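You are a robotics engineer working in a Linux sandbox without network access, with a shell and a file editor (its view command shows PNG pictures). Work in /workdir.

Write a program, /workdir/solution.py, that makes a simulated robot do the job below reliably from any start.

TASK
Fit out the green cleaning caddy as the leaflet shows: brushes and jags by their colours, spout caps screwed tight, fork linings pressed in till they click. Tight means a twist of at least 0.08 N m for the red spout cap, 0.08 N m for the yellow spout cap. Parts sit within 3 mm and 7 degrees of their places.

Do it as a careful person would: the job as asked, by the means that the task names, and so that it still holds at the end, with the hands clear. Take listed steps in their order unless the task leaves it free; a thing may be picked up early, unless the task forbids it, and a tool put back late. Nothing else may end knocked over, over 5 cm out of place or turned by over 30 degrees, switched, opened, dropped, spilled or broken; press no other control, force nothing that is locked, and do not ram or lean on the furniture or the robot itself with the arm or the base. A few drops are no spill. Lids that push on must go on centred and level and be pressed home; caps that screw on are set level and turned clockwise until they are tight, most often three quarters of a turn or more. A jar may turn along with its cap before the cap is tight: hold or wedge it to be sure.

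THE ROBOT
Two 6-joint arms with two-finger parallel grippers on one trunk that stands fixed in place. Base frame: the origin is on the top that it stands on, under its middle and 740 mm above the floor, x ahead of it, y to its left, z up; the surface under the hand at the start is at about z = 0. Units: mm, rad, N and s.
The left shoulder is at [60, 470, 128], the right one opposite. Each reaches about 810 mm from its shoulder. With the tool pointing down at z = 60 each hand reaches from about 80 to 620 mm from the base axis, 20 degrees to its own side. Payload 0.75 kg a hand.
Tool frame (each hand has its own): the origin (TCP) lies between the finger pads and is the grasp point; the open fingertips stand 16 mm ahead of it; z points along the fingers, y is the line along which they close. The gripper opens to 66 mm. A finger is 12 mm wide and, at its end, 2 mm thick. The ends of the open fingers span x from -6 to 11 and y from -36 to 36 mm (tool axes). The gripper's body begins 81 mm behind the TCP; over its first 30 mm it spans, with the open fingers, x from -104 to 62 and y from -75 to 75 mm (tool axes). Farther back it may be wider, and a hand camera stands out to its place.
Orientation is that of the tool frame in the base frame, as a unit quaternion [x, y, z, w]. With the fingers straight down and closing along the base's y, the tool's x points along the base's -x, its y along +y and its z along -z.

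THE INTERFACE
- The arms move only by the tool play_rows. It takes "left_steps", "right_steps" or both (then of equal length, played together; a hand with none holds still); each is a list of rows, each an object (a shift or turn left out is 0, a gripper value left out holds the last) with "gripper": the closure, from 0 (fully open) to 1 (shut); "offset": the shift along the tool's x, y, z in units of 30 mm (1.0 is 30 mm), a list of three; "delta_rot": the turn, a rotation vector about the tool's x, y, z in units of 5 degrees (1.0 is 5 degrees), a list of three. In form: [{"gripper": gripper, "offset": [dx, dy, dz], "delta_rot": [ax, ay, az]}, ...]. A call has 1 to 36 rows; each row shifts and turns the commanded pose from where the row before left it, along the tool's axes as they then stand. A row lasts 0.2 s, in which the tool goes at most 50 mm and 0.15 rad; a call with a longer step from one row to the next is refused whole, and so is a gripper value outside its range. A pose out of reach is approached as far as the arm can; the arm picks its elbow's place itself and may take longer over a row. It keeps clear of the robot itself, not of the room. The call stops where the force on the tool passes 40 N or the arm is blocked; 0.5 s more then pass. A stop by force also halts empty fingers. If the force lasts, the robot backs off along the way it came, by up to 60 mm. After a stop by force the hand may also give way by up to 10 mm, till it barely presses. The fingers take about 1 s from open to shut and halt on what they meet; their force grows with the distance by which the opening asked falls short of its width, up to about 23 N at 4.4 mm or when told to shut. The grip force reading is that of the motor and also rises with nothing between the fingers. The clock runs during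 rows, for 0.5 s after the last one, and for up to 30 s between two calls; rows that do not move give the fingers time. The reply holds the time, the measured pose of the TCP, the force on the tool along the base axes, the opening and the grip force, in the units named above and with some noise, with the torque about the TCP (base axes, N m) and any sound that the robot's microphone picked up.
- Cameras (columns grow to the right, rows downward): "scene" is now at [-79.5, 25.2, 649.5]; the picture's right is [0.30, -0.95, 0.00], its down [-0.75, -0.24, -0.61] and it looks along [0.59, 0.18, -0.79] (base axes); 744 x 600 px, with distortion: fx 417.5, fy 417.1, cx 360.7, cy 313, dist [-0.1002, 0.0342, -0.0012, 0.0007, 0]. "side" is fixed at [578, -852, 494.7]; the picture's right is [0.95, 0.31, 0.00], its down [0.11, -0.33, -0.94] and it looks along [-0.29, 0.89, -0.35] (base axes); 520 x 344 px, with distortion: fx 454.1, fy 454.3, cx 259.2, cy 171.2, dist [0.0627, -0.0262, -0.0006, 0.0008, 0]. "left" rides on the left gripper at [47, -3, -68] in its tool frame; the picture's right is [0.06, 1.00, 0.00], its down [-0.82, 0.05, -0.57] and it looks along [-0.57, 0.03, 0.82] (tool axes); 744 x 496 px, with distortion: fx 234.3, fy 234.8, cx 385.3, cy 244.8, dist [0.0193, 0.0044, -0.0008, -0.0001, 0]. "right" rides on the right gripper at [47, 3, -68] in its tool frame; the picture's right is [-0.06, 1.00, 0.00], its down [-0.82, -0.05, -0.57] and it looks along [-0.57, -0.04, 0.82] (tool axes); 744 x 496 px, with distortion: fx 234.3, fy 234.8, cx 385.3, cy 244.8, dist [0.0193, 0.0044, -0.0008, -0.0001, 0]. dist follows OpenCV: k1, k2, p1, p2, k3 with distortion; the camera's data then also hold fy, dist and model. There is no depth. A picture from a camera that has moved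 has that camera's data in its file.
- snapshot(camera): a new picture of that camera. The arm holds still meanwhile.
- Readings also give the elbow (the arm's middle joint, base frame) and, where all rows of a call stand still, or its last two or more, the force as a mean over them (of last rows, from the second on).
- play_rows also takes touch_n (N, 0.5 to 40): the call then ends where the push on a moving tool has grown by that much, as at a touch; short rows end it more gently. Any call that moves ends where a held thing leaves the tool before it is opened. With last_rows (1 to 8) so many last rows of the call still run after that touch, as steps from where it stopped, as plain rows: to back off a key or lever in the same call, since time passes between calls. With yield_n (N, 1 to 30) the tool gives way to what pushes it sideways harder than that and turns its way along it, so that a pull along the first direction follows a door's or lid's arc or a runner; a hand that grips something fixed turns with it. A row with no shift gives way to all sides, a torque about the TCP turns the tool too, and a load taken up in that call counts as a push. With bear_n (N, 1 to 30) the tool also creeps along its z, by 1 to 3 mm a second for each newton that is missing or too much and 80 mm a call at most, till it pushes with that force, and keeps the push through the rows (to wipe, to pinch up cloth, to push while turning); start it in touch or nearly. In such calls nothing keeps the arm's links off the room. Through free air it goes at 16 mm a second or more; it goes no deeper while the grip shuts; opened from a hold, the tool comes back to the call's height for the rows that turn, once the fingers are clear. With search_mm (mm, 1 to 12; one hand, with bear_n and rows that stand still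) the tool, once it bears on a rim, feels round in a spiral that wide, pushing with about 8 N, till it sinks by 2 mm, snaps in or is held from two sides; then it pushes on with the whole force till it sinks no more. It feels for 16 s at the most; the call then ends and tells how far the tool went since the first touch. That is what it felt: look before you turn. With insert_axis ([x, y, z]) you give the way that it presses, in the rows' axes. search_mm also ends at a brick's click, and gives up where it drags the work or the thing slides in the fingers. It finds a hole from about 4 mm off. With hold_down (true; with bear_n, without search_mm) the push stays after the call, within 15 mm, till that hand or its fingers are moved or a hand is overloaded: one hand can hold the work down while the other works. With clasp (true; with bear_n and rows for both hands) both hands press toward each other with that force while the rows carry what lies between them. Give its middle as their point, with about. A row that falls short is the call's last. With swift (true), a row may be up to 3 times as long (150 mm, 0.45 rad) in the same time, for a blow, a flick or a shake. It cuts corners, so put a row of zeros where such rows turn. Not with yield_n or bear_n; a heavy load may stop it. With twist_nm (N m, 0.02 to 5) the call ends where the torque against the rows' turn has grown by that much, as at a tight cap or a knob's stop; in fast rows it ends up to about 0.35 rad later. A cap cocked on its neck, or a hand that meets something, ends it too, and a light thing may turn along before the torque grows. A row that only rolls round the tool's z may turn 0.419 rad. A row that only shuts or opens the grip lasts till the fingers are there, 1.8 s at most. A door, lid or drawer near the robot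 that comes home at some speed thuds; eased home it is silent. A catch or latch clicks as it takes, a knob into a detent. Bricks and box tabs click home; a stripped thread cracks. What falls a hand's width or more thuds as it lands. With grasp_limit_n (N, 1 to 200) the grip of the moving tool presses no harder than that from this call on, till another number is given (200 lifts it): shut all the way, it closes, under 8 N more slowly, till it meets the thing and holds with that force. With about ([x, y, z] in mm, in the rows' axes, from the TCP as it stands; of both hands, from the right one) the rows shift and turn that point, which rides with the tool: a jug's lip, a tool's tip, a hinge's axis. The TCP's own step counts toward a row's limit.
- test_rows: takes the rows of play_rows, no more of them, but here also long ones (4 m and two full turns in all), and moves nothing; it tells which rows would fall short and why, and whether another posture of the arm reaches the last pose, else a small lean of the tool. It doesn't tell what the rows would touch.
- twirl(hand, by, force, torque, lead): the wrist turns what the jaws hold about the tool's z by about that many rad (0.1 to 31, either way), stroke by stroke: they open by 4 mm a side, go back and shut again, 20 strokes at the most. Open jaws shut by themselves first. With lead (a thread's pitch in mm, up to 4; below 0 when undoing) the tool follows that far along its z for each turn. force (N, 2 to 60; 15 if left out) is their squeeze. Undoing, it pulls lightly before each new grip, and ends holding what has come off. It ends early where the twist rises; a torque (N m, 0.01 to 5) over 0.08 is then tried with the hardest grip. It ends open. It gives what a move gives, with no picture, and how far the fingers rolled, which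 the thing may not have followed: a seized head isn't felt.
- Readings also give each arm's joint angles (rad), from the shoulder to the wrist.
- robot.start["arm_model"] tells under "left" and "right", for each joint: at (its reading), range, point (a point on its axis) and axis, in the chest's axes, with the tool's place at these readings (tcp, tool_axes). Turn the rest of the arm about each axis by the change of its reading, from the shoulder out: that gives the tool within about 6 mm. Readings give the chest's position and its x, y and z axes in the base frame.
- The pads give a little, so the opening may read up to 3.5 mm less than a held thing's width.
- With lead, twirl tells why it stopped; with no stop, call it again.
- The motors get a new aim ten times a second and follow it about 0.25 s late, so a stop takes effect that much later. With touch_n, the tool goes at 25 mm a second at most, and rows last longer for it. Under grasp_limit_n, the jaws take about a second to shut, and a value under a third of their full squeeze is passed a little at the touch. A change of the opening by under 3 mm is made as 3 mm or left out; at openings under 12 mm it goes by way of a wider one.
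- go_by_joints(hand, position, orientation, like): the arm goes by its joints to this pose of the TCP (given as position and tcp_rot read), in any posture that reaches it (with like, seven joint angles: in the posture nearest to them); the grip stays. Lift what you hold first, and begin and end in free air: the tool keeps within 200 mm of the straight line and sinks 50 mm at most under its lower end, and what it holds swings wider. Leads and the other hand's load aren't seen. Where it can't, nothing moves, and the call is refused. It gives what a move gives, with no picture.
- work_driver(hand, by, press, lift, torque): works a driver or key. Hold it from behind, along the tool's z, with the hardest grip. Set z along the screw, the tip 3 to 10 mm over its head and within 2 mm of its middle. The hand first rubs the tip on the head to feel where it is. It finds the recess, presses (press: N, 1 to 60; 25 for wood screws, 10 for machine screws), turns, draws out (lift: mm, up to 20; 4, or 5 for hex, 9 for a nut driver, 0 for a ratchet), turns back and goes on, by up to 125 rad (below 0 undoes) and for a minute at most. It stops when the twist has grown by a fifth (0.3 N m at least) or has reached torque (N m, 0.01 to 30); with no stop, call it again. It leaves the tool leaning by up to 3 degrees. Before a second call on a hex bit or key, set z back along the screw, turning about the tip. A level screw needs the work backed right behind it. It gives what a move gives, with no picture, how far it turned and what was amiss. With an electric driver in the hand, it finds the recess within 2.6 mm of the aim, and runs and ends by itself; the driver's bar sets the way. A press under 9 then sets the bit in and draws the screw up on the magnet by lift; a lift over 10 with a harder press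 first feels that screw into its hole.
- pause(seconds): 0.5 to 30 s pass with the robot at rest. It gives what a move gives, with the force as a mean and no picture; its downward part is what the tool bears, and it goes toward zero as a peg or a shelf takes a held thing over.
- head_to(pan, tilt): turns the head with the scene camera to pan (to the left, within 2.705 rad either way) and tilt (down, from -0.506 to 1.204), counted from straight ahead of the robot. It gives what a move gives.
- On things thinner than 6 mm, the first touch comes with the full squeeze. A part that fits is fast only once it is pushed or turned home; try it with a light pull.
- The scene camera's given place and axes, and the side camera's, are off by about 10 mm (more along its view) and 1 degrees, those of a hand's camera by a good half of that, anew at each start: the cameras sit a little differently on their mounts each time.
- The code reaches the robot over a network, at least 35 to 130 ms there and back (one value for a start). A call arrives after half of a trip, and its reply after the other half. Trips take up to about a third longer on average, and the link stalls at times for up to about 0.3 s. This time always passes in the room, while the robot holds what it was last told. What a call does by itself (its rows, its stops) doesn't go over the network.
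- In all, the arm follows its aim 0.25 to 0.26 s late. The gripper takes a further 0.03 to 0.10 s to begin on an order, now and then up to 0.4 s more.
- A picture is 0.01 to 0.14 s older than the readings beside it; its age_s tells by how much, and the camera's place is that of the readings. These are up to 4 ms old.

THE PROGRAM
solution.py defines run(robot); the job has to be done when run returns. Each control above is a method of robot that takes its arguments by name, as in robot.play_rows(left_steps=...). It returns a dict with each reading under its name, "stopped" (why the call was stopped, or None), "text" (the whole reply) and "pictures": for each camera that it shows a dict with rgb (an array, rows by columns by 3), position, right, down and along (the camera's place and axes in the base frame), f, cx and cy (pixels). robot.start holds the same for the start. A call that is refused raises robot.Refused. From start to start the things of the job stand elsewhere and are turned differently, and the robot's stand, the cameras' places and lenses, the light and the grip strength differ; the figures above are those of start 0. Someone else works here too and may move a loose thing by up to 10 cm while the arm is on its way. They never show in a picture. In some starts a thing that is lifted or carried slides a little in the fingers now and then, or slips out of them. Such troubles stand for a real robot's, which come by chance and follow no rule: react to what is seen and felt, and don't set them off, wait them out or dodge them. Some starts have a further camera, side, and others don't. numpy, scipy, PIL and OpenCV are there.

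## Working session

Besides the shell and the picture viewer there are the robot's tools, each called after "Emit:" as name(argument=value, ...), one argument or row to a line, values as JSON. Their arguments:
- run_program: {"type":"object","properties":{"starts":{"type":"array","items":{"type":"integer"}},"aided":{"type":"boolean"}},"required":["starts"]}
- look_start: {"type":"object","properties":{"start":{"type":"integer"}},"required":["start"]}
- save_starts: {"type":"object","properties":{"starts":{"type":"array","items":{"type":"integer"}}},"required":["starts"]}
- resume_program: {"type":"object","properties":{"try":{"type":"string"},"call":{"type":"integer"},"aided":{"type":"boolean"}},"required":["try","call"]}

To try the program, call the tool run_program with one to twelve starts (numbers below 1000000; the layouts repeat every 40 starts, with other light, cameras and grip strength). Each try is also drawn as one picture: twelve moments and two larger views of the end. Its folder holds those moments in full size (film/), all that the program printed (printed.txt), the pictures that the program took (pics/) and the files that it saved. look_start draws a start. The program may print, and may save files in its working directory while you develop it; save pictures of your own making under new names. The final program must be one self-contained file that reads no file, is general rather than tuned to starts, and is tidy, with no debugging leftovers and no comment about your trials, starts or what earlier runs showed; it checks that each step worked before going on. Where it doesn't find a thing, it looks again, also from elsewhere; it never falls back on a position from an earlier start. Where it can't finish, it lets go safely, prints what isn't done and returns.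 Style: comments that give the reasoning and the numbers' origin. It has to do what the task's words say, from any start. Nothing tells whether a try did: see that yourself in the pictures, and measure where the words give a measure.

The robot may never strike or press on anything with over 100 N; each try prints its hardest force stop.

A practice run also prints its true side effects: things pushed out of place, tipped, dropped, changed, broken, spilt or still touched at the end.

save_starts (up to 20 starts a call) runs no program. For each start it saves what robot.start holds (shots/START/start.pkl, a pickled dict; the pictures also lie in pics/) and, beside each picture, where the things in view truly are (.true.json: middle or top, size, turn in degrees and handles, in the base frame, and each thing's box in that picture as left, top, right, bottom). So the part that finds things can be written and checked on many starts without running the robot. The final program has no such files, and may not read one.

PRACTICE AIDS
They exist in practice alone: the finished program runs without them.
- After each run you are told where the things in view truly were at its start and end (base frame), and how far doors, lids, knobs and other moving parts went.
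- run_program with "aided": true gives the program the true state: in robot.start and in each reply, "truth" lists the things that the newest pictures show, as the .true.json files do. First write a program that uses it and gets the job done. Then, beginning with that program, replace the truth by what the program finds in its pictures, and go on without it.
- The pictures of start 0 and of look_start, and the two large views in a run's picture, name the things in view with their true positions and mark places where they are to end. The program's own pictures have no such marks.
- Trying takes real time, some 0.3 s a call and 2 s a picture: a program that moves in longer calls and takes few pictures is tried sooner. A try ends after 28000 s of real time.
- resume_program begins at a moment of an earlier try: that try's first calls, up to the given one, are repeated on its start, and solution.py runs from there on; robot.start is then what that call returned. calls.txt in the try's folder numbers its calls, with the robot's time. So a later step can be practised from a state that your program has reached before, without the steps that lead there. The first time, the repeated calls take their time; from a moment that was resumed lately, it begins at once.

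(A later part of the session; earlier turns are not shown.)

```bash
cd /workdir; cat src/50_arms.py src/70_planning.py
```

```text
# ======================================================================================
# One arm: its readings, its moves and its camera
# ======================================================================================


def pose_of(position, quaternion):
    T = shift(*position)
    T[:3, :3] = Rotation.from_quat(quaternion).as_matrix()
    return T


def eased(count):
    """Fractions of a move, row by row, that start and end gently."""
    speeds = np.minimum(np.minimum(np.arange(count), np.arange(count)[::-1]) + 1.0, 3)
    return np.cumsum(speeds) / speeds.sum()


class Arm:
    """Poses and joint angles handed to an Arm are true ones: it allows for the errors of its readings."""

    ROW_MM, ROW_RAD = 44.0, 0.13  # within a row's limits, with room for the lead
    MOST_ROWS = 36

    def __init__(self, robot, hand):
        self.robot, self.hand = robot, hand
        self.set_errors(np.zeros(14))
        self.bias = np.zeros(6)  # the lead that this arm has turned out to need beyond lead()
        self.held, self.pinch = None, None  # the part in the fingers, and how they have it
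        self.grip = self.taken = None  # its pose in the tool's frame: as last seen, and as it was taken or last slid
        self.adrift = True  # the motors' aim is not known exactly
        self.sounds = ""  # what the microphone has picked up during this arm's calls
        self.barred = []  # joint angles that the robot has refused to take
        self.read(robot.start)
        self.aim = forward(hand, self.q)
        self.told_mount = inv(self.aim) @ View(robot.start["pictures"][hand]).camera
        self.mount, self.mounted = self.told_mount, False

    def read(self, reply):
        """Takes the readings; the pose's digits sharpen the joint angles, which come in mrad."""
        self.reply = reply
        q = np.delete(reply[self.hand + "_joint angles"], 2) * JOINT_SIGNS[self.hand]
        told = pose_of(reply[self.hand + "_position"], reply[self.hand + "_tcp_rot"])
        weight = 0.0003 / np.array([0.08] * 3 + [0.0006] * 3)
        J = jacobian(self.hand, q) * weight[:, None]
        self.q = q + np.linalg.solve(J.T @ J + np.eye(6), J.T @ (difference(told, forward(self.hand, q)) * weight))
        self.width = reply[self.hand + "_grip_width"]
        self.force = np.array(reply[self.hand + "_contact_force"])

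    def set_errors(self, errors):
        """The joints' zero errors, the shift and tilt of the arm's foot, and the shift of its hand."""
        foot = shift(*SHOULDER[self.hand])
        self.offset, self.base, self.tip = errors[:6], foot @ step(np.r_[errors[6:11], 0]) @ inv(foot), shift(*errors[11:])
        self.trim = np.eye(4)  # what is left of the errors in the posture of the latest picture

    def forward(self, joints):
        return self.base @ forward(self.hand, joints) @ self.tip @ self.trim

    def inverse(self, tool):
        return inverse(self.hand, inv(self.base) @ tool @ inv(self.tip @ self.trim))

    @property
    def joints(self):
        return self.q + self.offset

    @property
    def tool(self):
        return self.forward(self.joints)

    def camera(self, q):
        return self.forward(q + self.offset) @ self.mount

    def call(self, control, **arguments):
        reply = getattr(self.robot, control)(**arguments)
        self.read(reply)
        self.sounds += reply.get("heard") or ""
        if reply["stopped"] or "out of reach" in reply["text"]:
            self.aim, self.adrift = forward(self.hand, self.q), True  # a stop leaves the arm aiming about where it is
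        return reply

    def rows(self, rows, **options):
        return self.call("play_rows", **{self.hand + "_steps": rows}, **options)

    def play(self, aims, still=0, **options):
        """Takes the motors' aim through these poses; returns the last reply."""
        rows, passed, start = [], [], self.aim
        for aim in aims:
            v = unstep(inv(self.aim) @ aim)
            count = int(max(np.linalg.norm(v[:3]) / 49, np.linalg.norm(v[3:]) / 0.148)) + 1
            for k in range(count):
                row = unstep(inv(step(v * k / count)) @ step(v * (k + 1) / count))
                rows.append({"offset": (row[:3] / 30).tolist(), "delta_rot": (row[3:] / (5 * DEG)).tolist()})
            passed += [aim] * count
            self.aim = aim
        passed += [self.aim] * still
        rows += [{} for _ in range(still)]
        for first in range(0, len(rows), self.MOST_ROWS):
            batch = rows[first:first + self.MOST_ROWS]
            # A row that falls short would put all later rows off course, so longer moves are tested first.
            verdict = self.robot.test_rows(**{self.hand + "_steps": batch})["text"] if len(batch) > 4 else ""
            if "fall short" in verdict:
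                note("SHORT", verdict)  # DEV
                self.barred.append(inverse(self.hand, passed[first + int(re.search(r"row (\d+)", verdict).group(1)) - 1]) + self.offset)
                self.aim, self.adrift = passed[first - 1] if first else start, True
                raise Setback("the arm can't go that way")
            reply = self.rows(batch, **options)
            if reply["stopped"]:
                break
        return reply

    def follow(self, path, learn=0.4, **options):
        """Moves through true joint angles, one set a row, and takes a share of its miss into the bias."""
        aims, last, heading = [], self.joints, np.zeros(6)
        for q in path:
            heading = np.clip(heading + (q - last) / 0.002, -1, 1)
            aims.append(forward(self.hand, q - self.offset + lead(q, heading) + self.bias))
            last = q
        reply = self.play(aims, **options)
        if not reply["stopped"]:
            self.bias = np.clip(self.bias + learn * np.clip(last - self.joints, -0.012, 0.012), -0.03, 0.03)
        return reply

    def paced(self, path, row_mm):
        """Joint angles row by row along a finely given path."""
        tools = forward(self.hand, path)
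        turned = np.einsum("nij,nij->n", tools[1:, :3, :3], tools[:-1, :3, :3])
        cost = np.maximum(np.linalg.norm(np.diff(tools[:, :3, 3], axis=0), axis=1) / row_mm,
                          np.arccos(np.clip((turned - 1) / 2, -1, 1)) / (self.ROW_RAD * min(1, row_mm / 15)))
        run = np.r_[0, np.cumsum(cost + 1e-9)]
        count = int(np.ceil(run[-1] + min(2, run[-1])))
        return np.array([np.interp(eased(count) * run[-1], run, joint) for joint in path.T]).T

    def line(self, target, row_mm=20.0, **options):
        """Moves the tool straight to a pose."""
        if self.adrift:
            self.anchor()
        here = self.tool
        way = difference(target, here)
        path = self.inverse(np.array([nudged(here, way * s) for s in np.linspace(0, 1, 25)]))
        if np.isnan(path).any():
            raise Setback("a pose is out of reach")
        return self.follow(self.paced(path, row_mm), **options)

    def travel(self, stops):
        """Moves through sets of joint angles, easing off at each."""
        legs = [self.paced(np.linspace(a, b, 30), self.ROW_MM) for a, b in zip(stops, stops[1:])]
        return self.follow(np.vstack(legs))

    def settle(self, target, within=1.0, point=(0, 0, 0), tries=4):
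        """Repeats a short move until a point of the tool has come that close to where it belongs."""
        for _ in range(tries):
            if np.linalg.norm(apply(self.tool, point) - apply(target, point)) < within:
                return
            self.follow([self.inverse(target)], still=1)

    def approach(self, target, touch_n):
        """Moves straight to a pose among other things, gently, with a pause to correct the aim."""
        way = difference(target, self.tool)
        reply = self.line(nudged(target, -way * 8 / max(8, np.linalg.norm(way[:3]))), 5, touch_n=touch_n)
        return reply if reply["stopped"] else self.line(target, 3, touch_n=touch_n)

    def wipe(self, tools):
        """Moves through poses, one a row, whatever stands in the way: the soft joints give about 1 mm for each newton."""
        path = self.inverse(np.array(tools))
        if np.isnan(path).any():
            raise Setback("a pose is out of reach")
        self.follow(path, learn=0)

    def yielding(self, point):
        """How a point of the tool gives way for each mm that a push from below lifts it."""
        levers = np.array([apply(self.forward(self.joints + change), point) for change in np.eye(6) / 1000]) - apply(self.tool, point)
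        way = levers.T @ (levers[:, 2] / JOINT_STIFFNESS)
        return way / way[2]

    def press(self, force, **options):
        """Bears straight down, whichever way the tool leans."""
        reply = self.rows([{}] * 6, bear_n=force, insert_axis=(-self.tool[2, :3]).tolist(), **options)
        self.adrift = True
        return reply

    def anchor(self):
        """Has the arm stay where it is, pushing on nothing. Rows only add to the aim, so it drifts after stops."""
        self.aim, self.adrift = forward(self.hand, self.q + lead(self.q, 0) + self.bias), False
        self.call("go_by_joints", hand=self.hand, position=self.aim[:3, 3].tolist(),
                  orientation=Rotation.from_matrix(self.aim[:3, :3]).as_quat().tolist(),
                  like=np.insert(self.q * JOINT_SIGNS[self.hand], 2, 0).tolist())

    def open_to(self, width, **options):
        return self.rows([{"gripper": float(np.clip(1 - width / FULL_OPENING, 0, 1))}], **options)

    def look(self):
        """A picture from the hand's camera, placed where that camera truly is."""
        view = View(self.robot.snapshot(camera=self.hand)["pictures"][self.hand])
        q = inverse(self.hand, view.camera @ inv(self.told_mount))
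        if np.abs(q - self.q).max() < 0.05:
            self.q = q  # the picture's pose is newer and finer than the last readings
        self.trim = np.eye(4)
        view.arm, view.q, view.camera = self, self.q, self.camera(self.q)
        view.blockers = [(fingers(round(self.width)), inv(self.mount))]
        return view

    def calibrate_mount(self, view):
        """Finds how the camera sits on the hand from the outline of the open fingers."""
        solid = finger_lines(FULL_OPENING)
        view.camera, view.blockers = self.told_mount, []
        outline = Outline(view, solid, np.eye(4), limit=80)
        brightness = np.log(cv2.GaussianBlur(view.rgb.astype(np.float32).mean(2), (0, 0), 1.5) + 10)
        points, best = apply(inv(view.camera), outline.points), np.zeros(3)
        for pitch, count in (((2, 2, 3), 8), ((0.7, 0.7, 1), 3)):
            grid = best + np.array(list(itertools.product(range(-count, count + 1), repeat=3))) * pitch
            uv = view.pixels(points - grid[:, None])
            inner, outer = (view.sample(uv + side * outline.across, brightness) for side in (4, -4))
            best = grid[np.clip(inner - outer, -0.7, 0.7).mean(1).argmin()]  # dark inside, light outside
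        view.camera = camera = view.camera @ shift(*best)
        fit = Fit([view], solid, lambda x: camera @ step(x) @ inv(camera), [3] * 3 + [0.01] * 3, reaches=(8, 6, 4, 3))
        note("mount", "%.2f" % fit.support, unstep(inv(self.told_mount) @ inv(fit.pose) @ camera))  # DEV
        if fit.support > 0.55:
            self.mount, self.mounted = inv(fit.pose) @ camera, True
        view.camera, view.blockers = self.tool @ self.mount, [(fingers(round(self.width)), inv(self.mount))]
# ======================================================================================
# Planning: where to look from, how to get there, and which grasps take a part to its place
# ======================================================================================

STANDOFF = 45.0  # the fingers come at a part, and leave it, along their own axis from this far


def raised(pose, height):
    return shift(0, 0, height) @ pose


def backed_off(tool):
    return tool @ shift(0, 0, -STANDOFF)


def posture_cost(arm, tools):
    """Zero for easy postures; it rises toward full stretch, a tight fold and a straight wrist."""
    q = arm.inverse(tools)
    with np.errstate(invalid="ignore"):
        usable = in_range(arm.hand, q, 0.07) & (q[..., 2] > 0.42) & (q[..., 2] < 2.85) & (np.abs(q[..., 3]) < 2.2) & (q[..., 4] > 0.3)
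    cost = 3 * np.maximum(0, np.abs(q[..., 2] - 1.65) - 0.75) + 3 * np.maximum(0, 0.6 - q[..., 4])
    return np.where(usable, cost, np.inf)


def arm_gaps(world, arm, q):
    """How far the elbow and the forearm, as balls of 45 mm radius, keep from the room and from barred postures."""
    elbow, wrist, _ = chain(arm.hand, q)
    bulge = elbow + 65 * unit(elbow - wrist)  # the upper arm stands out behind the elbow
    balls = apply(arm.base, np.linspace(bulge, wrist, 5).reshape(-1, 3))
    gaps = np.min([solid.distance(apply(inv(pose), balls)) for solid, pose in world.room()], axis=0)
    barred = [300 * np.abs(q - refused).max(1) - 25 for refused in arm.barred]
    return np.min([gaps.reshape(5, -1).min(0) - 45] + barred, axis=0)


def within_reach(hand, tool):
    """The pose, drawn in toward the shoulder if the arm would have to stretch out for it."""
    wrist = tool[:3, 3] - HAND * tool[:3, 2] - SHOULDER[hand]
    out = np.hypot(*wrist[:2])
    most = np.sqrt(max(580 ** 2 - wrist[2] ** 2, 1))
    return shift(*(wrist[:2] * min(0, most / out - 1))) @ tool


def route(world, arm, target, body, without=()):
    """Joint angles to pass through so that the body gets to the target well clear of everything.

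    The stops to choose from are a few ways out of each end, up and back, and then random ones.
    The shortest route through them is tested, its first blocked leg struck out, and so on. Near
    its ends, a route may be as tight as those ends are. If it can, it also passes above all that
    may have been moved since it was last seen.
    """
    obstacles, wanted = world.hazards(without), 14.0 if world.surveyed else 25.0
    ends = np.array([arm.joints, arm.inverse(target)])
    if np.isnan(ends).any():
        raise Setback("a pose is out of reach")
    end_tools = arm.forward(ends)
    end_gaps = body.gaps(end_tools, obstacles, wanted)
    end_needs = np.minimum(0.7 * end_gaps, end_gaps - 1)
    levers = np.array([450, 450, 400, 300, 300, 120])  # mm that the hand moves per rad of each joint

    def lowest(tools):
        return (tools[:, 2, :3] @ body.corners.T).min(1) + tools[:, 2, 3]

    def clear(q, slack):
        tools = arm.forward(q)
        from_ends = (np.abs(tools[:, None, :3] - end_tools[:, :3]) @ (100, 100, 100, 1)).sum(2)
        need = np.minimum(wanted - slack, (end_needs + (0.08 - 0.006 * slack) * from_ends).min(1))
        climbed = lowest(end_tools) - 8 + 0.7 * np.maximum(0, np.linalg.norm(tools[:, None, :2, 3] - end_tools[:, :2, 3], axis=2) - 20)
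        high = (slack > 0) | (lowest(tools) > np.minimum(110, climbed.min(1)))
        return high & (np.minimum(body.gaps(tools, obstacles, wanted), arm_gaps(world, arm, q)) >= need)

    def usable(q):
        q = q[in_range(arm.hand, q, 0.05) & (q[:, 2] > 0.35) & (q[:, 4] > 0.25)]
        return q[clear(q, 0.1)] if len(q) else q

    ways_out = [within_reach(arm.hand, shift(0, 0, up) @ tool @ shift(0, 0, -back)) for tool in end_tools
                for up, back in ((35, 0), (0, 50), (80, 0), (30, 110), (140, 0), (210, 30))]
    ways_out = arm.inverse(np.array(ways_out))
    ways_out[:, 4] = np.minimum(ways_out[:, 4], JOINT_RANGE[arm.hand][4, 1] - 0.1)
    stops, random = np.vstack([ends, usable(ways_out)]), np.random.default_rng(0)
    for slack in (0, 0.1, 0.1, 3, 6, 9):
        lengths = np.abs((stops[:, None] - stops) * levers).max(2)
        weights, passed = lengths + 30, set()
        for _ in range(25 + len(stops)):
            before = dijkstra(weights, indices=1, return_predecessors=True)[1]
            if before[0] < 0:
                break
            path = [0]
            while path[-1] != 1:
                path.append(before[path[-1]])
            for a, b in sorted(set(zip(path, path[1:])) - passed, key=min):
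                if not clear(np.linspace(stops[a], stops[b], int(lengths[a, b] / 14) + 2), slack).all():
                    weights[a, b] = weights[b, a] = np.inf
                    break
                passed.add((a, b))
            else:
                return list(stops[path])
        mixed = np.take_along_axis(stops, random.integers(len(stops), size=(40, 6)), 0)
        stops = np.vstack([stops, usable(mixed + random.normal(size=(40, 6)) * 70 / levers)[:14]])
    raise Setback("there is no clear way")


def viewpoints(world, arm, target, distance, without=()):
    """Clear poses that have the target that far ahead of the open fingers, with their costs and eyes."""
    leans = [np.zeros(3)] + [rot_z(k * np.pi / 4)[:3, 0] * lean * DEG for k in range(8) for lean in (22, 45)]
    tools = np.array([shift(*target) @ turn(lean) @ rot_z(k * np.pi / 4) @ DOWN @ shift(0.2 * distance, 0, -distance)
                      for lean in leans for k in range(8)])
    costs = posture_cost(arm, tools) + 1.5 * (1 + tools[:, 2, 2])
    tools, costs = tools[np.isfinite(costs)], costs[np.isfinite(costs)]
    if not len(tools):
        return []
    q, eyes = arm.inverse(tools), (tools @ arm.mount)[:, :3, 3]
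    costs += 0.25 * np.abs(q - arm.joints).max(1)
    clear = np.minimum(gripper(FULL_OPENING).gaps(tools, world.hazards(), 30), arm_gaps(world, arm, q)) > 26
    probes = np.add(target, np.vstack([np.eye(3), -np.eye(3)[:2]]) * 8)
    others = world.things(without) + world.room()
    return [(cost + 4 * (1 - in_sight(eye, probes, others, 0).mean()), tool, eye)
            for cost, tool, eye in zip(costs[clear], tools[clear], eyes[clear])]


Pick = collections.namedtuple("Pick", "cost arm grasp tool opening")


class Plan:
    """The cheapest chain of grasps from wherever a part lies to its place.

    The left arm does the fitting, since only it can stand upright over all of the caddy. A part
    beyond its reach, or lying so that no one grasp suits both ends, is first put down on a free
    spot. With no place given, any free spot will do.
    """

    EXTRA_MOVE = 3.5
    RELEASE = 10.0  # how much wider than the part the fingers open to let go

    def __init__(self, world, arms, part, place=None, goal=None):
        self.world, self.arms, self.part, self.kind, self.place, self.goal = world, arms, part, part.kind, place, goal
        self.origin = part.last_seen if part.pose is None else part.middle
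        self.to_goal = self.fitting_costs(self.kind.grasps)[0]

    def holds(self, poses, grasps, tilt):
        """Tool poses, from above and with the closing line near level, and their pose, grasp and turn."""
        turned, held = poses[:, None] @ self.kind.turns, np.array([grasp.tool for grasp in grasps])
        up = np.einsum("ptj,gjk->pgtk", turned[..., 2, :3], held[:, :3, :3])  # the vertical in the tool's axes
        p, g, t = np.nonzero((up[..., 2] < -0.45) & (np.abs(up[..., 1]) < tilt))
        return turned[p, t] @ held[g], p, g, t

    def tool_costs(self, arm, tools, openings, rise, without=()):
        """The cost of each pose with the way to it along the fingers and the way up from it."""
        back, up = backed_off(tools), raised(tools, rise)
        costs = posture_cost(arm, np.array([tools, back, up])).max(0) + 1.2 * (1 + tools[:, 2, 2]) + 3 * tools[:, 2, 1] ** 2
        gaps = np.where(np.isfinite(costs), 12.0, 0.0)
        if gaps.any():
            gaps[gaps > 0] = np.minimum(12, arm_gaps(self.world, arm, arm.inverse(tools[gaps > 0])))
        things = self.world.things([self.part, *without]) + self.world.room()
        # The fingers may come closer to the ground than to other things: a touch does no harm.
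        checks = (tools, self.world.ground(), 3.5), (tools, things, 1), ((tools + back) / 2, things, 0), (back, things, 0), (up, things, 0)
        for opening in np.unique(openings):
            for poses, obstacles, bonus in checks:
                alive = (gaps > 2.5) & (openings == opening)
                gaps[alive] = np.minimum(gaps[alive], gripper(opening).gaps(poses[alive], obstacles, 12) + bonus)
        return np.where(gaps > 2.5, costs + ((12 - gaps) / 6) ** 2, np.inf)

    def costs(self, hand, poses, grasps, rise, tilt):
        """What it costs to put the part at each pose by each grasp, and its best symmetric turn there."""
        tools, p, g, t = self.holds(poses, grasps, tilt)
        openings = np.array([min(FULL_OPENING, grasp.pinch.width + self.RELEASE) for grasp in grasps])
        costs = np.full((len(poses), len(grasps), len(self.kind.turns)), np.inf)
        costs[p, g, t] = self.tool_costs(self.arms[hand], tools, openings[g], rise)
        return costs.min(2), costs.argmin(2)

    def fitting_costs(self, grasps, slack=0.0):
        if self.place is None:
            return np.full(len(grasps), np.inf), None
        goal = raised(self.goal, self.kind.drop + slack)
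        (costs,), (turns,) = self.costs("left", goal[None], grasps, self.place.depth + 12, 0.4)
        for k, grasp in enumerate(grasps):
            blind = max(0, grasp.tool[2, 0])  # the foot leans away from the camera, behind the part
            blind += self.kind.solid.distance((grasp.tool @ self.arms["left"].mount)[:3, 3]) < 30  # the part covers the lens
            costs[k] += grasp.pinch.cost + angle_between(grasp.tool[:3, 2], -EZ) + 2 * blind
            if grasp.pinch.cost == NOT_TO_FIT:
                costs[k] = np.inf
        return costs, turns

    def spots(self):
        """A few free, level spots: some that both arms reach easily, and some near the part."""
        xy = np.mgrid[90:480:20, -220:660:20].reshape(2, -1).T.astype(float)
        radius = self.kind.solid.radius
        rim = ring(radius + 10, 0, sides=8)[:, :2]
        levels = self.world.level((xy[:, None] + np.r_[rim, rim * 0.5]).reshape(-1, 2)).reshape(len(xy), -1)
        level = levels.max(1)
        on_table = TABLE.distance(apply(inv(self.world.caddy), np.c_[xy, np.zeros(len(xy))]) * (1.2, 1.2, 0) - 30 * EZ) < 0
        good = (levels.min(1) > level - 0.5) & (level > -1) & (level < MAT + 1) & on_table
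        xy, level = xy[good], level[good]
        free = np.min([solid.distance(apply(inv(pose), np.c_[xy, level + 15]))
                       for solid, pose in self.world.things([self.part]) + self.world.room()], axis=0) - radius
        reach = np.array([np.linalg.norm(xy - SHOULDER[hand][:2], axis=1) for hand in HANDS])
        crowding = np.where(free > 12, 3 * np.maximum(0, 70 - free), np.inf)
        near = 0.3 * np.linalg.norm(xy - self.origin[:2], axis=1) + 2 * np.maximum(0, np.abs(reach[0] - 370) - 110)
        spots = []
        for cost, count in ((2 * reach.max(0) + crowding, 3), (near + crowding, 2)):
            for _ in range(count):
                for taken, _ in spots:
                    cost = np.where(np.linalg.norm(xy - taken, axis=1) < 60, np.inf, cost)
                if np.isfinite(cost).any():
                    spots.append((xy[cost.argmin()], level[cost.argmin()]))
        return spots

    def parking(self):
        """Poses to put the part down in, the cost from each on, and the cost from each grasp on."""
        poses = np.array([self.kind.laid(orientation, *spot) for spot in self.spots()
                          for park in self.kind.parks for orientation in self.kind.yawed(park)]).reshape(-1, 4, 4)
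        pinches = np.array([grasp.pinch.cost for grasp in self.kind.grasps])
        costs = {hand: self.costs(hand, poses, self.kind.grasps, 20, 0.2)[0] + pinches / 2 for hand in HANDS}
        onward = {"left": self.to_goal, "right": np.full(len(pinches), np.inf)}
        values = self.EXTRA_MOVE * (poses[:, 2, 2] < 0.9)
        for _ in range(4 if self.place else 1):  # a part upside down and out of reach takes that many moves
            if self.place:
                values = self.EXTRA_MOVE + np.min([(costs[hand] + onward[hand]).min(1) for hand in HANDS], axis=0)
            onward = {hand: np.minimum(onward[hand], (costs[hand] + values[:, None]).min(0, initial=np.inf)) for hand in HANDS}
        return poses, values, onward

    def picks(self, spare, without):
        """The ways to take the part with the jaws that much wider than it, each with its grasp's number."""
        grasps = self.kind.grasps
        tools, _, g, _ = self.holds(self.part.pose[None], grasps, 0.75)
        openings = np.array([min(FULL_OPENING, grasp.pinch.width + spare) for grasp in grasps])[g]
        for arm in self.arms.values():
            costs = self.tool_costs(arm, tools, openings, self.world.sunk(self.part) + 18, without)
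            for k in np.flatnonzero(np.isfinite(costs)):
                cost = costs[k] + grasps[g[k]].pinch.cost / 2 + 0.08 * abs(arm.inverse(tools[k])[5])
                cost += 2.0 * sum(tools[k, :3, :3].ravel() @ tried[:3, :3].ravel() > 2.8 for tried in self.part.shunned)
                yield g[k], Pick(cost, arm, grasps[g[k]], tools[k], openings[k])

    def pick(self, keep=None, without=()):
        """The best way to take the part from where it is now, or None; `keep` is the way under way."""
        best, best_cost = None, np.inf
        for spare, extra in ((self.kind.spare, 0), (9, 0.8)):  # where it is tight the jaws open less
            if best_cost < extra + self.to_goal.min():
                break
            for k, pick in sorted(self.picks(spare, without), key=lambda pair: pair[1].cost + self.to_goal[pair[0]]):
                cost = pick.cost + extra - 1.0 * (keep is not None and pick.tool[:3, :3].ravel() @ keep.tool[:3, :3].ravel() > 2.95)
                onward = self.to_goal[k] if pick.arm.hand == "left" else np.inf
                if self.place is None or min(cost + onward, best_cost) > cost + self.EXTRA_MOVE + self.to_goal.min():
                    onward = self.parking[2][pick.arm.hand][k]
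                if cost + onward < best_cost:
                    best, best_cost = pick, cost + onward
        return best and best._replace(cost=best_cost)

    def hindrance(self):
        """A loose neighbour that has to be moved aside before the part can be taken, if that helps."""
        loose = [part for part in self.world.parts if part is not self.part and part.pose is not None and part.place is None
                 and self.world.sunk(part) < MAT + 1 and np.linalg.norm(part.middle - self.part.middle) < 150]
        loose.sort(key=lambda part: np.linalg.norm(part.middle - self.part.middle))
        for group in [[part] for part in loose] + [loose] * (len(loose) > 1):
            if self.pick(without=group):
                return group[0]
        return None

    def destination(self, arm, may_fit=True):
        """Where to take the part, held as it is: (pose, whether that is its place).

        Where it sits deeper in the fingers than planned, it is let go a little short of the ground.
        """
        grasp = Grasp(inv(arm.grip), arm.pinch)
        fitting, turns = np.inf, None
        for slack in (0, 3) if arm.hand == "left" and may_fit else ():
            if not np.isfinite(fitting):
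                (fitting,), turns = self.fitting_costs([grasp], slack)
        for slack in () if fitting <= self.EXTRA_MOVE + self.to_goal.min() < np.inf else (0, 3, 10):
            poses, values, _ = self.parking
            costs, parked_turns = self.costs(arm.hand, raised(poses, slack), [grasp], 20, 0.35 + 0.04 * slack)
            totals = costs[:, 0] + np.minimum(values, 100)
            if totals.min(initial=np.inf) < fitting:
                k = totals.argmin()
                return poses[k] @ self.kind.turns[parked_turns[k, 0]], False
        if not np.isfinite(fitting):
            raise Setback(f"there is nowhere to put the {self.kind.name}")
        return self.goal @ self.kind.turns[turns[0]], True
```

```bash
cd /workdir; cat src/80_bench.py src/60_world.py
```

```text
# ======================================================================================
# Moving the hands about and looking over the bench
# ======================================================================================

class Bench:
    # Spots (caddy frame) whose pictures together cover the mat and the table round it.
    SPOTS = [(60, -330), (230, -320), (-140, -300), (-150, -80), (130, -80), (130, 80), (-150, 150), (0, 310), (150, 350), (0, 0)]

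    def __init__(self, robot):
        self.robot = robot
        self.arms = {hand: Arm(robot, hand) for hand in HANDS}
        self.world = None

    def go(self, arm, target):
        """Takes a hand to a pose by a clear way, with the other one out of it."""
        for other in self.arms.values():
            if other is not arm:
                self.rest(other)
        self.travel(arm, target)

    def rest(self, arm):
        home = shift(300, 0.9 * SHOULDER[arm.hand][1] - 20, 270) @ DOWN
        if apart(arm.tool, home)[0] > 90:
            self.travel(arm, home)

    def travel(self, arm, target):
        if arm.adrift:
            arm.anchor()
        body = gripper(round(arm.width))
        if arm.held:
            body = Solid(body.pieces + arm.held.kind.solid.moved(arm.grip).pieces)
        reply = arm.travel(route(self.world, arm, target, body))
        self.check_hold(arm)
        if reply["stopped"]:
            raise Setback("the arm was stopped on its way")

    def check_hold(self, arm):
        """The fingers run together when a part leaves them."""
        if arm.held and arm.width < max(0.5 * arm.pinch.width, arm.pinch.width - 12):
            part, arm.held = arm.held, None
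            part.last_seen = np.r_[arm.tool[:2, 3], MAT]
            raise Setback(f"the {part.kind.name} slipped out of the fingers")

    def look(self, arm, about=()):
        """A picture, and all that it tells about the arm, what it holds and the parts other than these."""
        view = self.world.prepare(arm.look())
        if self.world.surveyed:
            carried = [(arm.held.kind.solid, arm.tool @ arm.grip)] if arm.held else []
            self.world.survey.trim(view, [thing for thing in self.world.things() if thing[0] is not CADDY] + carried)
            if arm.held:
                self.world.refit_grip(view)
            self.world.review(view, about)
        return view

    def look_at(self, target, distance, eyes=(), hands=HANDS, about=()):
        """A picture of a spot, by whichever hand has the best view unlike those from these eyes."""
        choices = [(cost + 3 * sum(angle_between(eye - target, used - target) < 30 * DEG for used in eyes), arm, tool)
                   for arm in map(self.arms.get, hands) for cost, tool, eye in viewpoints(self.world, arm, target, distance, about)]
        if not choices:
            return None
        _, arm, tool = min(choices, key=lambda choice: choice[0])
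        self.go(arm, tool)
        if not arm.held and arm.width < FULL_OPENING - 3:
            arm.open_to(FULL_OPENING)
        return self.look(arm, about)

    def survey(self):
        """Finds the caddy, calibrates both arms on it and finds the parts."""
        caddy = find_caddy(self.robot.start["pictures"]["scene"])
        for pan in (0.3, 0.8, -0.2, -0.7, 0.3):
            if caddy is None:
                self.robot.head_to(pan=pan, tilt=0.95)
                caddy = find_caddy(self.robot.snapshot(camera="scene")["pictures"]["scene"])
        if caddy is None:
            raise Setback("the caddy is nowhere to be seen")
        world = self.world = World(Survey(self.arms, caddy), list(leaflet()))
        views = [view for arm in self.arms.values() for view in self.calibrate(arm)]
        for view in self.sweep(170, []):
            world.survey.sight(view)
            views.append(view)
        for view in views:
            view.camera = view.arm.camera(view.q)
            world.prepare(view)
        note("survey", len(world.survey.sightings), pose_text(truth_caddy() @ inv(world.caddy)))  # DEV
        world.detect(views, world.parts)
        eyes = [view.eye for view in views]
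        for view in self.sweep(120, eyes) if world.lost() else ():
            views = views[-15:] + [view]
            world.detect([view], world.lost())
            if not world.lost():
                break
        world.detect(views, world.lost())
        world.surveyed = True

    def calibrate(self, arm):
        """Views the caddy from postures that differ as much as they can, until six views have told."""
        survey, views, used = self.world.survey, [], []
        corners = apply(self.world.caddy, CADDY.corners[::3])
        tools = np.array([tool for y in (-330, -220, -110, 0, 110) for distance in (130, 200)
                          for cost, tool, _ in viewpoints(self.world, arm, apply(self.world.caddy, (0, y, DECK)), distance) if cost < 6])
        seen = np.einsum("nij,kj->nki", inv(tools @ arm.mount), np.c_[corners, np.ones(len(corners))])
        in_picture = ((np.abs(seen[..., 0]) < 1.4 * seen[..., 2]) & (np.abs(seen[..., 1] + 0.3 * seen[..., 2]) < 0.65 * seen[..., 2])).mean(1)
        costs = 6 * (1 - in_picture) + np.linalg.norm(seen[..., :3], axis=2).mean(1) / 80 + posture_cost(arm, tools)
        q = arm.inverse(tools)
        for _ in range(10):
            novelty = np.min([np.linalg.norm((q - other) * (1, 1, 1, 1.5, 1.5, 0.6), axis=1) for other in used], axis=0) if used else 0
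            k = np.argmin(costs + 0.2 * np.abs(q - arm.joints).max(1) - 2 * np.minimum(novelty, 1.3) + (0 if used else 8 * tools[:, 2, 2]))
            self.go(arm, tools[k])
            views.append(arm.look())
            if not arm.mounted:
                arm.calibrate_mount(views[-1])
            used.append(q[k])
            survey.sight(views[-1])
            if survey.count(arm) == 6:
                return views
        raise Setback(f"the {arm.hand} hand's camera can't make out the caddy")

    def sweep(self, distance, eyes, spots=None):
        """Pictures of the whole bench, one by one, taken from other sides than these eyes."""
        for spot in spots or self.SPOTS:
            view = self.look_at(apply(self.world.caddy, (*spot, 30)), distance, eyes)
            if view:
                eyes.append(view.eye)
                yield view

    def find(self, part):
        """Looks for a lost part: round where it was last, then further and further off."""
        last, eyes, views = apply(inv(self.world.caddy), part.last_seen)[:2], [], []
        spots = [last, last] + sorted(self.SPOTS, key=lambda spot: np.linalg.norm(last - spot))
        for view in itertools.chain(self.sweep(170, eyes, spots), self.sweep(110, eyes, spots)):
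            views = views[-3:] + [view]
            self.world.detect(views, self.world.lost())
            if part.pose is not None:
                return
        raise Setback(f"the {part.kind.name} can't be found")
# ======================================================================================
# What is known of the bench, and finding parts in pictures
# ======================================================================================

class Part:
    def __init__(self, kind):
        self.kind = kind
        self.pose = None  # None while it is lost or in a hand
        self.views = []  # the latest pictures that show it at this pose
        self.lean = LEVEL
        self.place = None  # where it has been fitted
        self.last_seen = np.array([300.0, 0.0, MAT])
        self.shunned = []  # tool poses from which it has been tried in vain

    @property
    def middle(self):
        return apply(self.pose, self.kind.solid.centre)


FOUND, SURE = 0.58, 0.7  # true matches score from 0.65 to 0.95, false ones mostly under 0.5
LEVEL, LOOSE, FREE = 0.012, 0.04, 0.25  # how far a part may lean (rad): on a level, in a socket, over an edge
Match = collections.namedtuple("Match", "score pose lean views")
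NO_MATCH = Match(0.0, None, LEVEL, [])


def best_of(matches):
    return max(matches, key=lambda match: match.score, default=NO_MATCH)


class World:
    def __init__(self, survey, places):
        self.survey, self.places = survey, places
        self.parts = [Part(place.kind) for place in places]
        self.surveyed = False

    @property
    def caddy(self):
        return self.survey.caddy

    def lost(self):
        held = [arm.held for arm in self.survey.arms.values()]
        return [part for part in self.parts if part.pose is None and part not in held]

    def ground(self):
        return [(solid, self.caddy) for solid in (TABLE, MAT_SHAPE)]

    def things(self, without=()):
        """What stands on the ground."""
        parts = [(part.kind.solid, part.pose) for part in self.parts if part.pose is not None and part not in without]
        return [(solid, self.caddy) for solid in [CADDY] + HOLDERS] + parts

    def room(self):
        return [(solid, self.caddy) for solid in LEAFLETS + [OTHER_KIT, WALLS]] + [(solid, np.eye(4)) for solid in ROBOT_PARTS]

    def obstacles(self, without=()):
        return self.ground() + self.things(without) + self.room()

    def hazards(self, without=()):
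        """The obstacles and, until the parts have been found, all the space that they might fill."""
        return self.obstacles(without) + ([] if self.surveyed else [(UNSEEN, self.caddy)])

    def level(self, xy):
        """The height of the ground, a fixture or a fitted part; minus infinity off the table."""
        levels = np.full(len(xy), -np.inf)
        for solid, pose in self.ground() + self.things([part for part in self.parts if not part.place]):
            if np.linalg.norm(xy - apply(pose, solid.centre)[:2], axis=1).min() < solid.radius:
                levels = np.max([levels] + [piece.top(xy, pose) for piece in solid.pieces], axis=0)
        return levels

    def sunk(self, part):
        """How far the part has to rise to be clear of the holder, pocket or edge that it sits in."""
        points = apply(part.pose, part.kind.solid.skin[0][::4])
        return np.clip((self.level(points[:, :2]) - points[:, 2]).max(), 0, 45)

    def prepare(self, view):
        """Takes the light's colour from the bare mat and table, and readies the view for colours."""
        grid = np.mgrid[-300:420:14, -420:420:14].reshape(2, -1).T
        on_mat = MAT_SHAPE.distance(np.c_[grid, np.full(len(grid), MAT)]) < 0.1
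        points = apply(self.caddy, np.c_[grid, np.where(on_mat, MAT, 0) + 0.5])
        shown = view.shows(points, self.obstacles(), 0)
        colours = view.sample(view.project(points[shown])[None])[0] if shown.any() else view.rgb.reshape(-1, 3)
        if shown.any():
            colours = colours / np.where(on_mat[shown, None], 1, (0.97, 0.81, 0.62))  # the table's wood against the mat
        brightness = colours.mean(1, keepdims=True) + 1
        view.balance(np.median(colours / brightness, axis=0) * np.median(brightness))
        return view

    # ---- rating and fitting a pose

    def best_views(self, part, centre, views, count=3):
        """The views that show most of a place, from close by and from different sides."""
        probes = centre + np.vstack([np.zeros(3), np.eye(3), -np.eye(3)[:2]]) * 0.5 * part.kind.solid.radius
        others, chosen = self.obstacles([part]), []
        worth = np.array([view.shows(probes, others, 0).mean() ** 2 / np.linalg.norm(view.eye - centre) for view in views])
        while len(chosen) < count and worth.max(initial=0) > 1 / 1200:
            chosen.append(views[worth.argmax()])
            worth *= [min(1, angle_between(view.eye - centre, chosen[-1].eye - centre) / (35 * DEG)) for view in views]
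        return chosen

    def rate(self, part, views, pose, lean, reaches=(6, 4, 3), limit=150):
        """Fits a pose of the part to some views, and rates it from 0 to 1 by edges and colours."""
        kind, solid = part.kind, part.kind.solid
        others = in_the_way(views, apply(pose, solid.centre), solid.radius + 10, self.obstacles([part]))
        spread = [6, 6, 6 if lean == FREE else 1.5, lean, lean, 0.2]
        for foot in apply(self.caddy, np.reshape(kind.sockets, (-1, 3))) if pose[2, 2] > 0.98 else ():
            if np.linalg.norm(foot - pose[:3, 3]) < 8:  # a holder tells the height better than a picture does
                pose, spread[2] = shift(0, 0, foot[2] - pose[2, 3]) @ pose, 0.1
        fit = fit_freely(views, solid, pose, spread, others, solid.centre, reaches=reaches, limit=limit)
        patches = [Patches(view, solid, fit.pose, others, 2, slip) for view, slip in zip(views, fit.slips)]
        colour = sum(p.support * p.share for p in patches) / max(sum(p.share for p in patches), 0.3)
        keyed = np.concatenate([p.suits[p.colours == COLOURS.index(kind.key)] for p in patches])
        doubt = max(0, 0.4 - keyed.mean()) if len(keyed) else 0.1  # brushes, for one, differ by their collars alone
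        doubt += max(0, 0.4 - max(p.share for p in patches))
        return Match((fit.support + colour) / 2 - 0.6 * doubt - 0.1 * lean, fit.pose, lean, views)

    def plausible(self, part, match):
        """The match, marked down if it has the part floating or sunk into something."""
        points = apply(match.pose, part.kind.solid.skin[0][::3])
        gaps = np.min([solid.distance(apply(inv(pose), points)) for solid, pose in self.obstacles([part])], axis=0)
        loose = np.array([solid.distance(apply(inv(pose), points)) for solid, pose in self.things([part]) + self.room()]).min(0)
        upside_down = match.pose[2, 2] < -0.7  # rare, and from afar a block looks the same both ways
        return match._replace(score=match.score - 0.02 * max(0, abs(gaps.min()) - 5) - 2 * np.mean(loose < -1.5) - 0.03 * upside_down)

    def resting_poses(self, kind, xy):
        """The ways that a part may lie at a place: on the level there, or tipped over an edge nearby."""
        rim = ring(0.8 * kind.solid.radius, 0, sides=12)
        levels = np.maximum(0, self.level(np.r_[[xy], xy + rim[:, :2]]))
        downhill = (levels.mean() - levels[1:]) @ rim
        for orientation in (orientation for rest in kind.rests for orientation in kind.yawed(rest)):
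            yield kind.laid(orientation, xy, levels[0]), LEVEL
            if 3 < np.ptp(levels) < 20 and np.linalg.norm(downhill) > 1:
                tipped = turn(np.cross(EZ, unit(downhill)) * min(0.33, np.ptp(levels) / kind.solid.radius)) @ orientation
                yield kind.laid(tipped, xy, levels.min()), FREE

    def guesses(self, part, views, xy, span):
        """For each way that the part may lie, where round xy it best matches the pictures."""
        solid, level = part.kind.solid, max(0, self.level(np.array([xy]))[0])
        others = in_the_way(views, (*xy, level), 2 * solid.radius, self.things([part]) + self.room())
        mm_per_px = np.linalg.norm(views[0].eye - (*xy, level)) / views[0].f
        blur = max(1.5, 0.05 * solid.radius / mm_per_px)  # half a step of yaw moves an edge about that far
        steps = np.arange(-span, span + 1e-6, blur * mm_per_px)
        offsets = np.array([(x, y, 0) for x in steps for y in steps])
        for pose, lean in self.resting_poses(part.kind, xy):
            middle, scores, shares = apply(pose, solid.centre), 0, 0
            for view in views:
                outline, patches = Outline(view, solid, pose, others, 50), Patches(view, solid, pose, others, 5)
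                if patches.share > 0.15 and len(outline.uv) >= 6:
                    moves = (view.project(middle + offsets) - view.project(middle))[:, None]
                    scores += patches.share * (view.on_edges(outline.uv + moves, outline.across, blur).mean(1) +
                                               view.in_colour(patches.uv + moves, patches.colours) @ patches.weights) / 2
                    shares += patches.share
            if shares:
                yield scores.max() / max(shares, 0.4), shift(*offsets[scores.argmax()]) @ pose, lean, blur

    def locate(self, part, views, xy, span):
        """The best match for the part round xy, however it lies."""
        guesses = sorted(self.guesses(part, views[:2], xy, span), key=lambda guess: -guess[0])[:5]
        if not guesses or guesses[0][0] < 0.35:
            return NO_MATCH
        reaches = np.geomspace(max(6, 2.5 * guesses[0][3]), 3, 4).round().astype(int)
        matches = [self.rate(part, views, pose, lean, reaches, 80) for _, pose, lean, _ in guesses]
        best = best_of(matches)
        starts = [best.pose]
        if 0.45 < best.score < SURE:
            middle = shift(*apply(best.pose, part.kind.solid.centre))
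            starts += [middle @ turn(sign * 0.25 * axis) @ inv(middle) @ best.pose for axis in (EX, EY) for sign in (1, -1)]
        matches += [self.rate(part, views, pose, FREE, reaches + 1, 80) for pose in starts]
        return best_of(self.plausible(part, match) for match in matches)

    # ---- finding parts

    def proposals(self, part, view):
        """Places where the picture shows about as much of the part's key colour as it should, with weights."""
        kind, expected = part.kind, part.kind.key_area
        _, _, stats, centres = cv2.connectedComponentsWithStats(cv2.medianBlur(view.mask(kind.key), 3) & view.valid)
        rays = view.rays(centres[1:])
        falls = np.minimum(rays[:, 2], -0.01)
        areas = stats[1:, cv2.CC_STAT_AREA] * ((view.eye[2] - 25) / falls / view.f) ** 2 * (rays @ view.camera[:3, 2]) ** 3
        fitting = (falls < -0.3) & (areas > 0.12 * expected) & (areas < 4 * expected)
        for height in kind.key_heights if fitting.any() else ():
            levels = np.arange(110, -1, -2)
            points = view.eye + rays[fitting, None] * ((levels + height - view.eye[2]) / falls[fitting, None])[..., None]
            landed = levels <= self.level(points[..., :2].reshape(-1, 2)).reshape(-1, len(levels)) + 1
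            points = points[np.arange(len(points)), landed.argmax(1)]
            distances = np.linalg.norm(points - view.eye, axis=1)
            good = landed.any(1) & (distances < 520) & view.shows(points, self.obstacles([part]), 0)
            weights = 200 / np.maximum(distances, 200) / (1 + np.log(areas[fitting] / expected) ** 2)
            # With a known thing behind it, the colour most likely belongs to that.
            behind = view.on_level(centres[1:][fitting], MAT + 2)
            weights[~in_sight(view.eye, behind, self.things([part]) + self.room(), 2)] *= 0.05
            yield from zip(points[good, :2], weights[good])

    def search(self, part, views):
        """The best match for a part in the holders' free sockets or where its colour shows."""
        kind, best = part.kind, NO_MATCH
        for foot in kind.sockets:
            pose = self.caddy @ shift(*foot)
            chosen = self.best_views(part, apply(pose, kind.solid.centre) + 0.5 * kind.sunk * EZ, views)
            if chosen and not any(other.pose is not None and apart(other.pose, pose)[0] < 15 for other in self.parts):
                best = best_of([best, self.rate(part, chosen, pose, LOOSE, (8, 6, 4, 3))])
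        if best.score > FOUND:
            return best
        span = 6 + 0.6 * kind.solid.radius
        found = [(*xy, weight) for view in views for xy, weight in self.proposals(part, view)]
        found = np.array(found).reshape(-1, 3)
        for _ in range(5):
            if best.score > SURE or not len(found):
                break
            close = np.linalg.norm(found[:, None, :2] - found[:, :2], axis=2) < span
            group = close[(close @ found[:, 2]).argmax()]
            xy, weight, found = np.average(found[group, :2], 0, found[group, 2]), found[group, 2].sum(), found[~group]
            chosen = self.best_views(part, np.r_[xy, max(0, self.level(xy[None])[0]) + 0.5 * kind.solid.radius], views)
            match = self.locate(part, chosen, xy, span) if chosen else NO_MATCH
            note("    try", kind.name, xy, "w%.1f n%d %.2f" % (weight, len(chosen), match.score), show(part, match))  # DEV
            best = best_of([best, match])
        return best

    def detect(self, views, parts):
        """Looks for those of these parts that are lost: the plainest first, since they hide and mimic others."""
        for part in 2 * sorted(parts, key=lambda part: (not part.kind.sockets, -part.kind.key_area)):
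            if part.pose is None:
                match = self.search(part, views)
                note("  detect", part.kind.name, "%.2f" % match.score, show(part, match))  # DEV
                if match.score > FOUND:
                    _, part.pose, part.lean, part.views = match

    # ---- keeping track of parts

    def confirm(self, part, view):
        """Sharpens the part's pose by a new picture, or marks it lost if it isn't there."""
        match = self.rate(part, [view], part.pose, part.lean, (10, 6, 4, 3))
        if match.score < SURE:
            match = best_of([match, self.locate(part, [view], part.middle[:2], 6 + 0.6 * part.kind.solid.radius)])
        note("  confirm", part.kind.name, "%.2f" % match.score, show(part, match))  # DEV
        if match.score < FOUND - 0.08:
            part.last_seen, part.pose, part.views = part.middle, None, []
            return False
        earlier = part.views[:2] if np.linalg.norm(apply(match.pose, part.kind.solid.centre) - part.middle) < 10 else []
        if earlier:
            together = best_of(self.rate(part, [view] + earlier, match.pose, lean, (6, 4, 3), 200) for lean in {match.lean, FREE})
            note("  together", len(together.views), "%.2f" % together.score, show(part, together))  # DEV
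            match = together if together.score > min(SURE, match.score - 0.1) else match
        _, part.pose, part.lean, part.views = match
        return True

    def review(self, view, without=()):
        """Looks afresh for any loose part close by whose colours are gone from its place."""
        for part in self.parts:
            if part.pose is not None and not part.place and part not in without and np.linalg.norm(part.middle - view.eye) < 280:
                patches = Patches(view, part.kind.solid, part.pose, self.obstacles([part]), 2)
                keyed = patches.suits[patches.colours == COLOURS.index(part.kind.key)]
                if patches.share > 0.7 and len(keyed) > 3 and keyed.mean() < 0.3 and not self.confirm(part, view):
                    self.detect([view], [part])

    def refit_grip(self, view):
        """Finds how the held part sits in the fingers: as it was taken or, if that fits worse, slid or swung."""
        arm = view.arm
        solid, tool, pad = arm.held.kind.solid, arm.tool, shift(*arm.pinch.pad)

        down = -tool[2, :3] * (1, 0, 1)
        pad = pad @ turn(swing(EZ, unit(down)))  # with z along the way that the part would slide

        def attempt(start, spread):
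            fit = Fit([view], solid, lambda x: tool @ pad @ step(x) @ start @ inv(pad) @ arm.taken, spread,
                      self.things(), reaches=(12, 8, 5, 3) if spread[0] > 0.9 else (6, 4, 3), limit=200, noise=1.0)
            return Match((fit.support + Patches(view, solid, fit.pose, self.things()).support) / 2, fit.pose, FREE, [view])

        # The pads fix the part's y and its turns about x and z.
        match = attempt(np.eye(4), (0.8, 0.3, 0.8, 0.012, 0.025, 0.015))
        starts = [(0, 0)] if match.score > 0.78 else itertools.product((0, 5, 11), (0, -0.25, 0.25))
        slid = best_of(attempt(shift(0, 0, slide) @ rot_y(swung), (1, 0.5, 4, 0.03, 0.15, 0.04)) for slide, swung in starts)
        note("  grip %.2f %.2f" % (match.score, slid.score), *(grip_text(arm, inv(tool) @ m.pose) for m in (match, slid)))  # DEV
        arm.grip = inv(tool) @ match.pose
        if slid.score > max(match.score + 0.08, 0.55):
            arm.grip = arm.taken = inv(tool) @ slid.pose
        view.blockers.append((solid, inv(arm.mount) @ arm.grip))

    def refit_seated(self, part, view):
        """Sharpens the pose of a fitted part, which has no more than its play to move in."""
        others = in_the_way([view], part.middle, part.kind.solid.radius, self.obstacles([part]))
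        fit = fit_freely([view], part.kind.solid, part.pose, (0.7, 0.7, 0.5, 0.008, 0.008, 0.015), others, reaches=(5, 4, 3), noise=1.0)
        note("  host %.2f %d" % (fit.support, fit.count), fit.x[:3], np.degrees(fit.x[3:6]))  # DEV
        if fit.support > 0.5:
            part.pose = fit.pose
```

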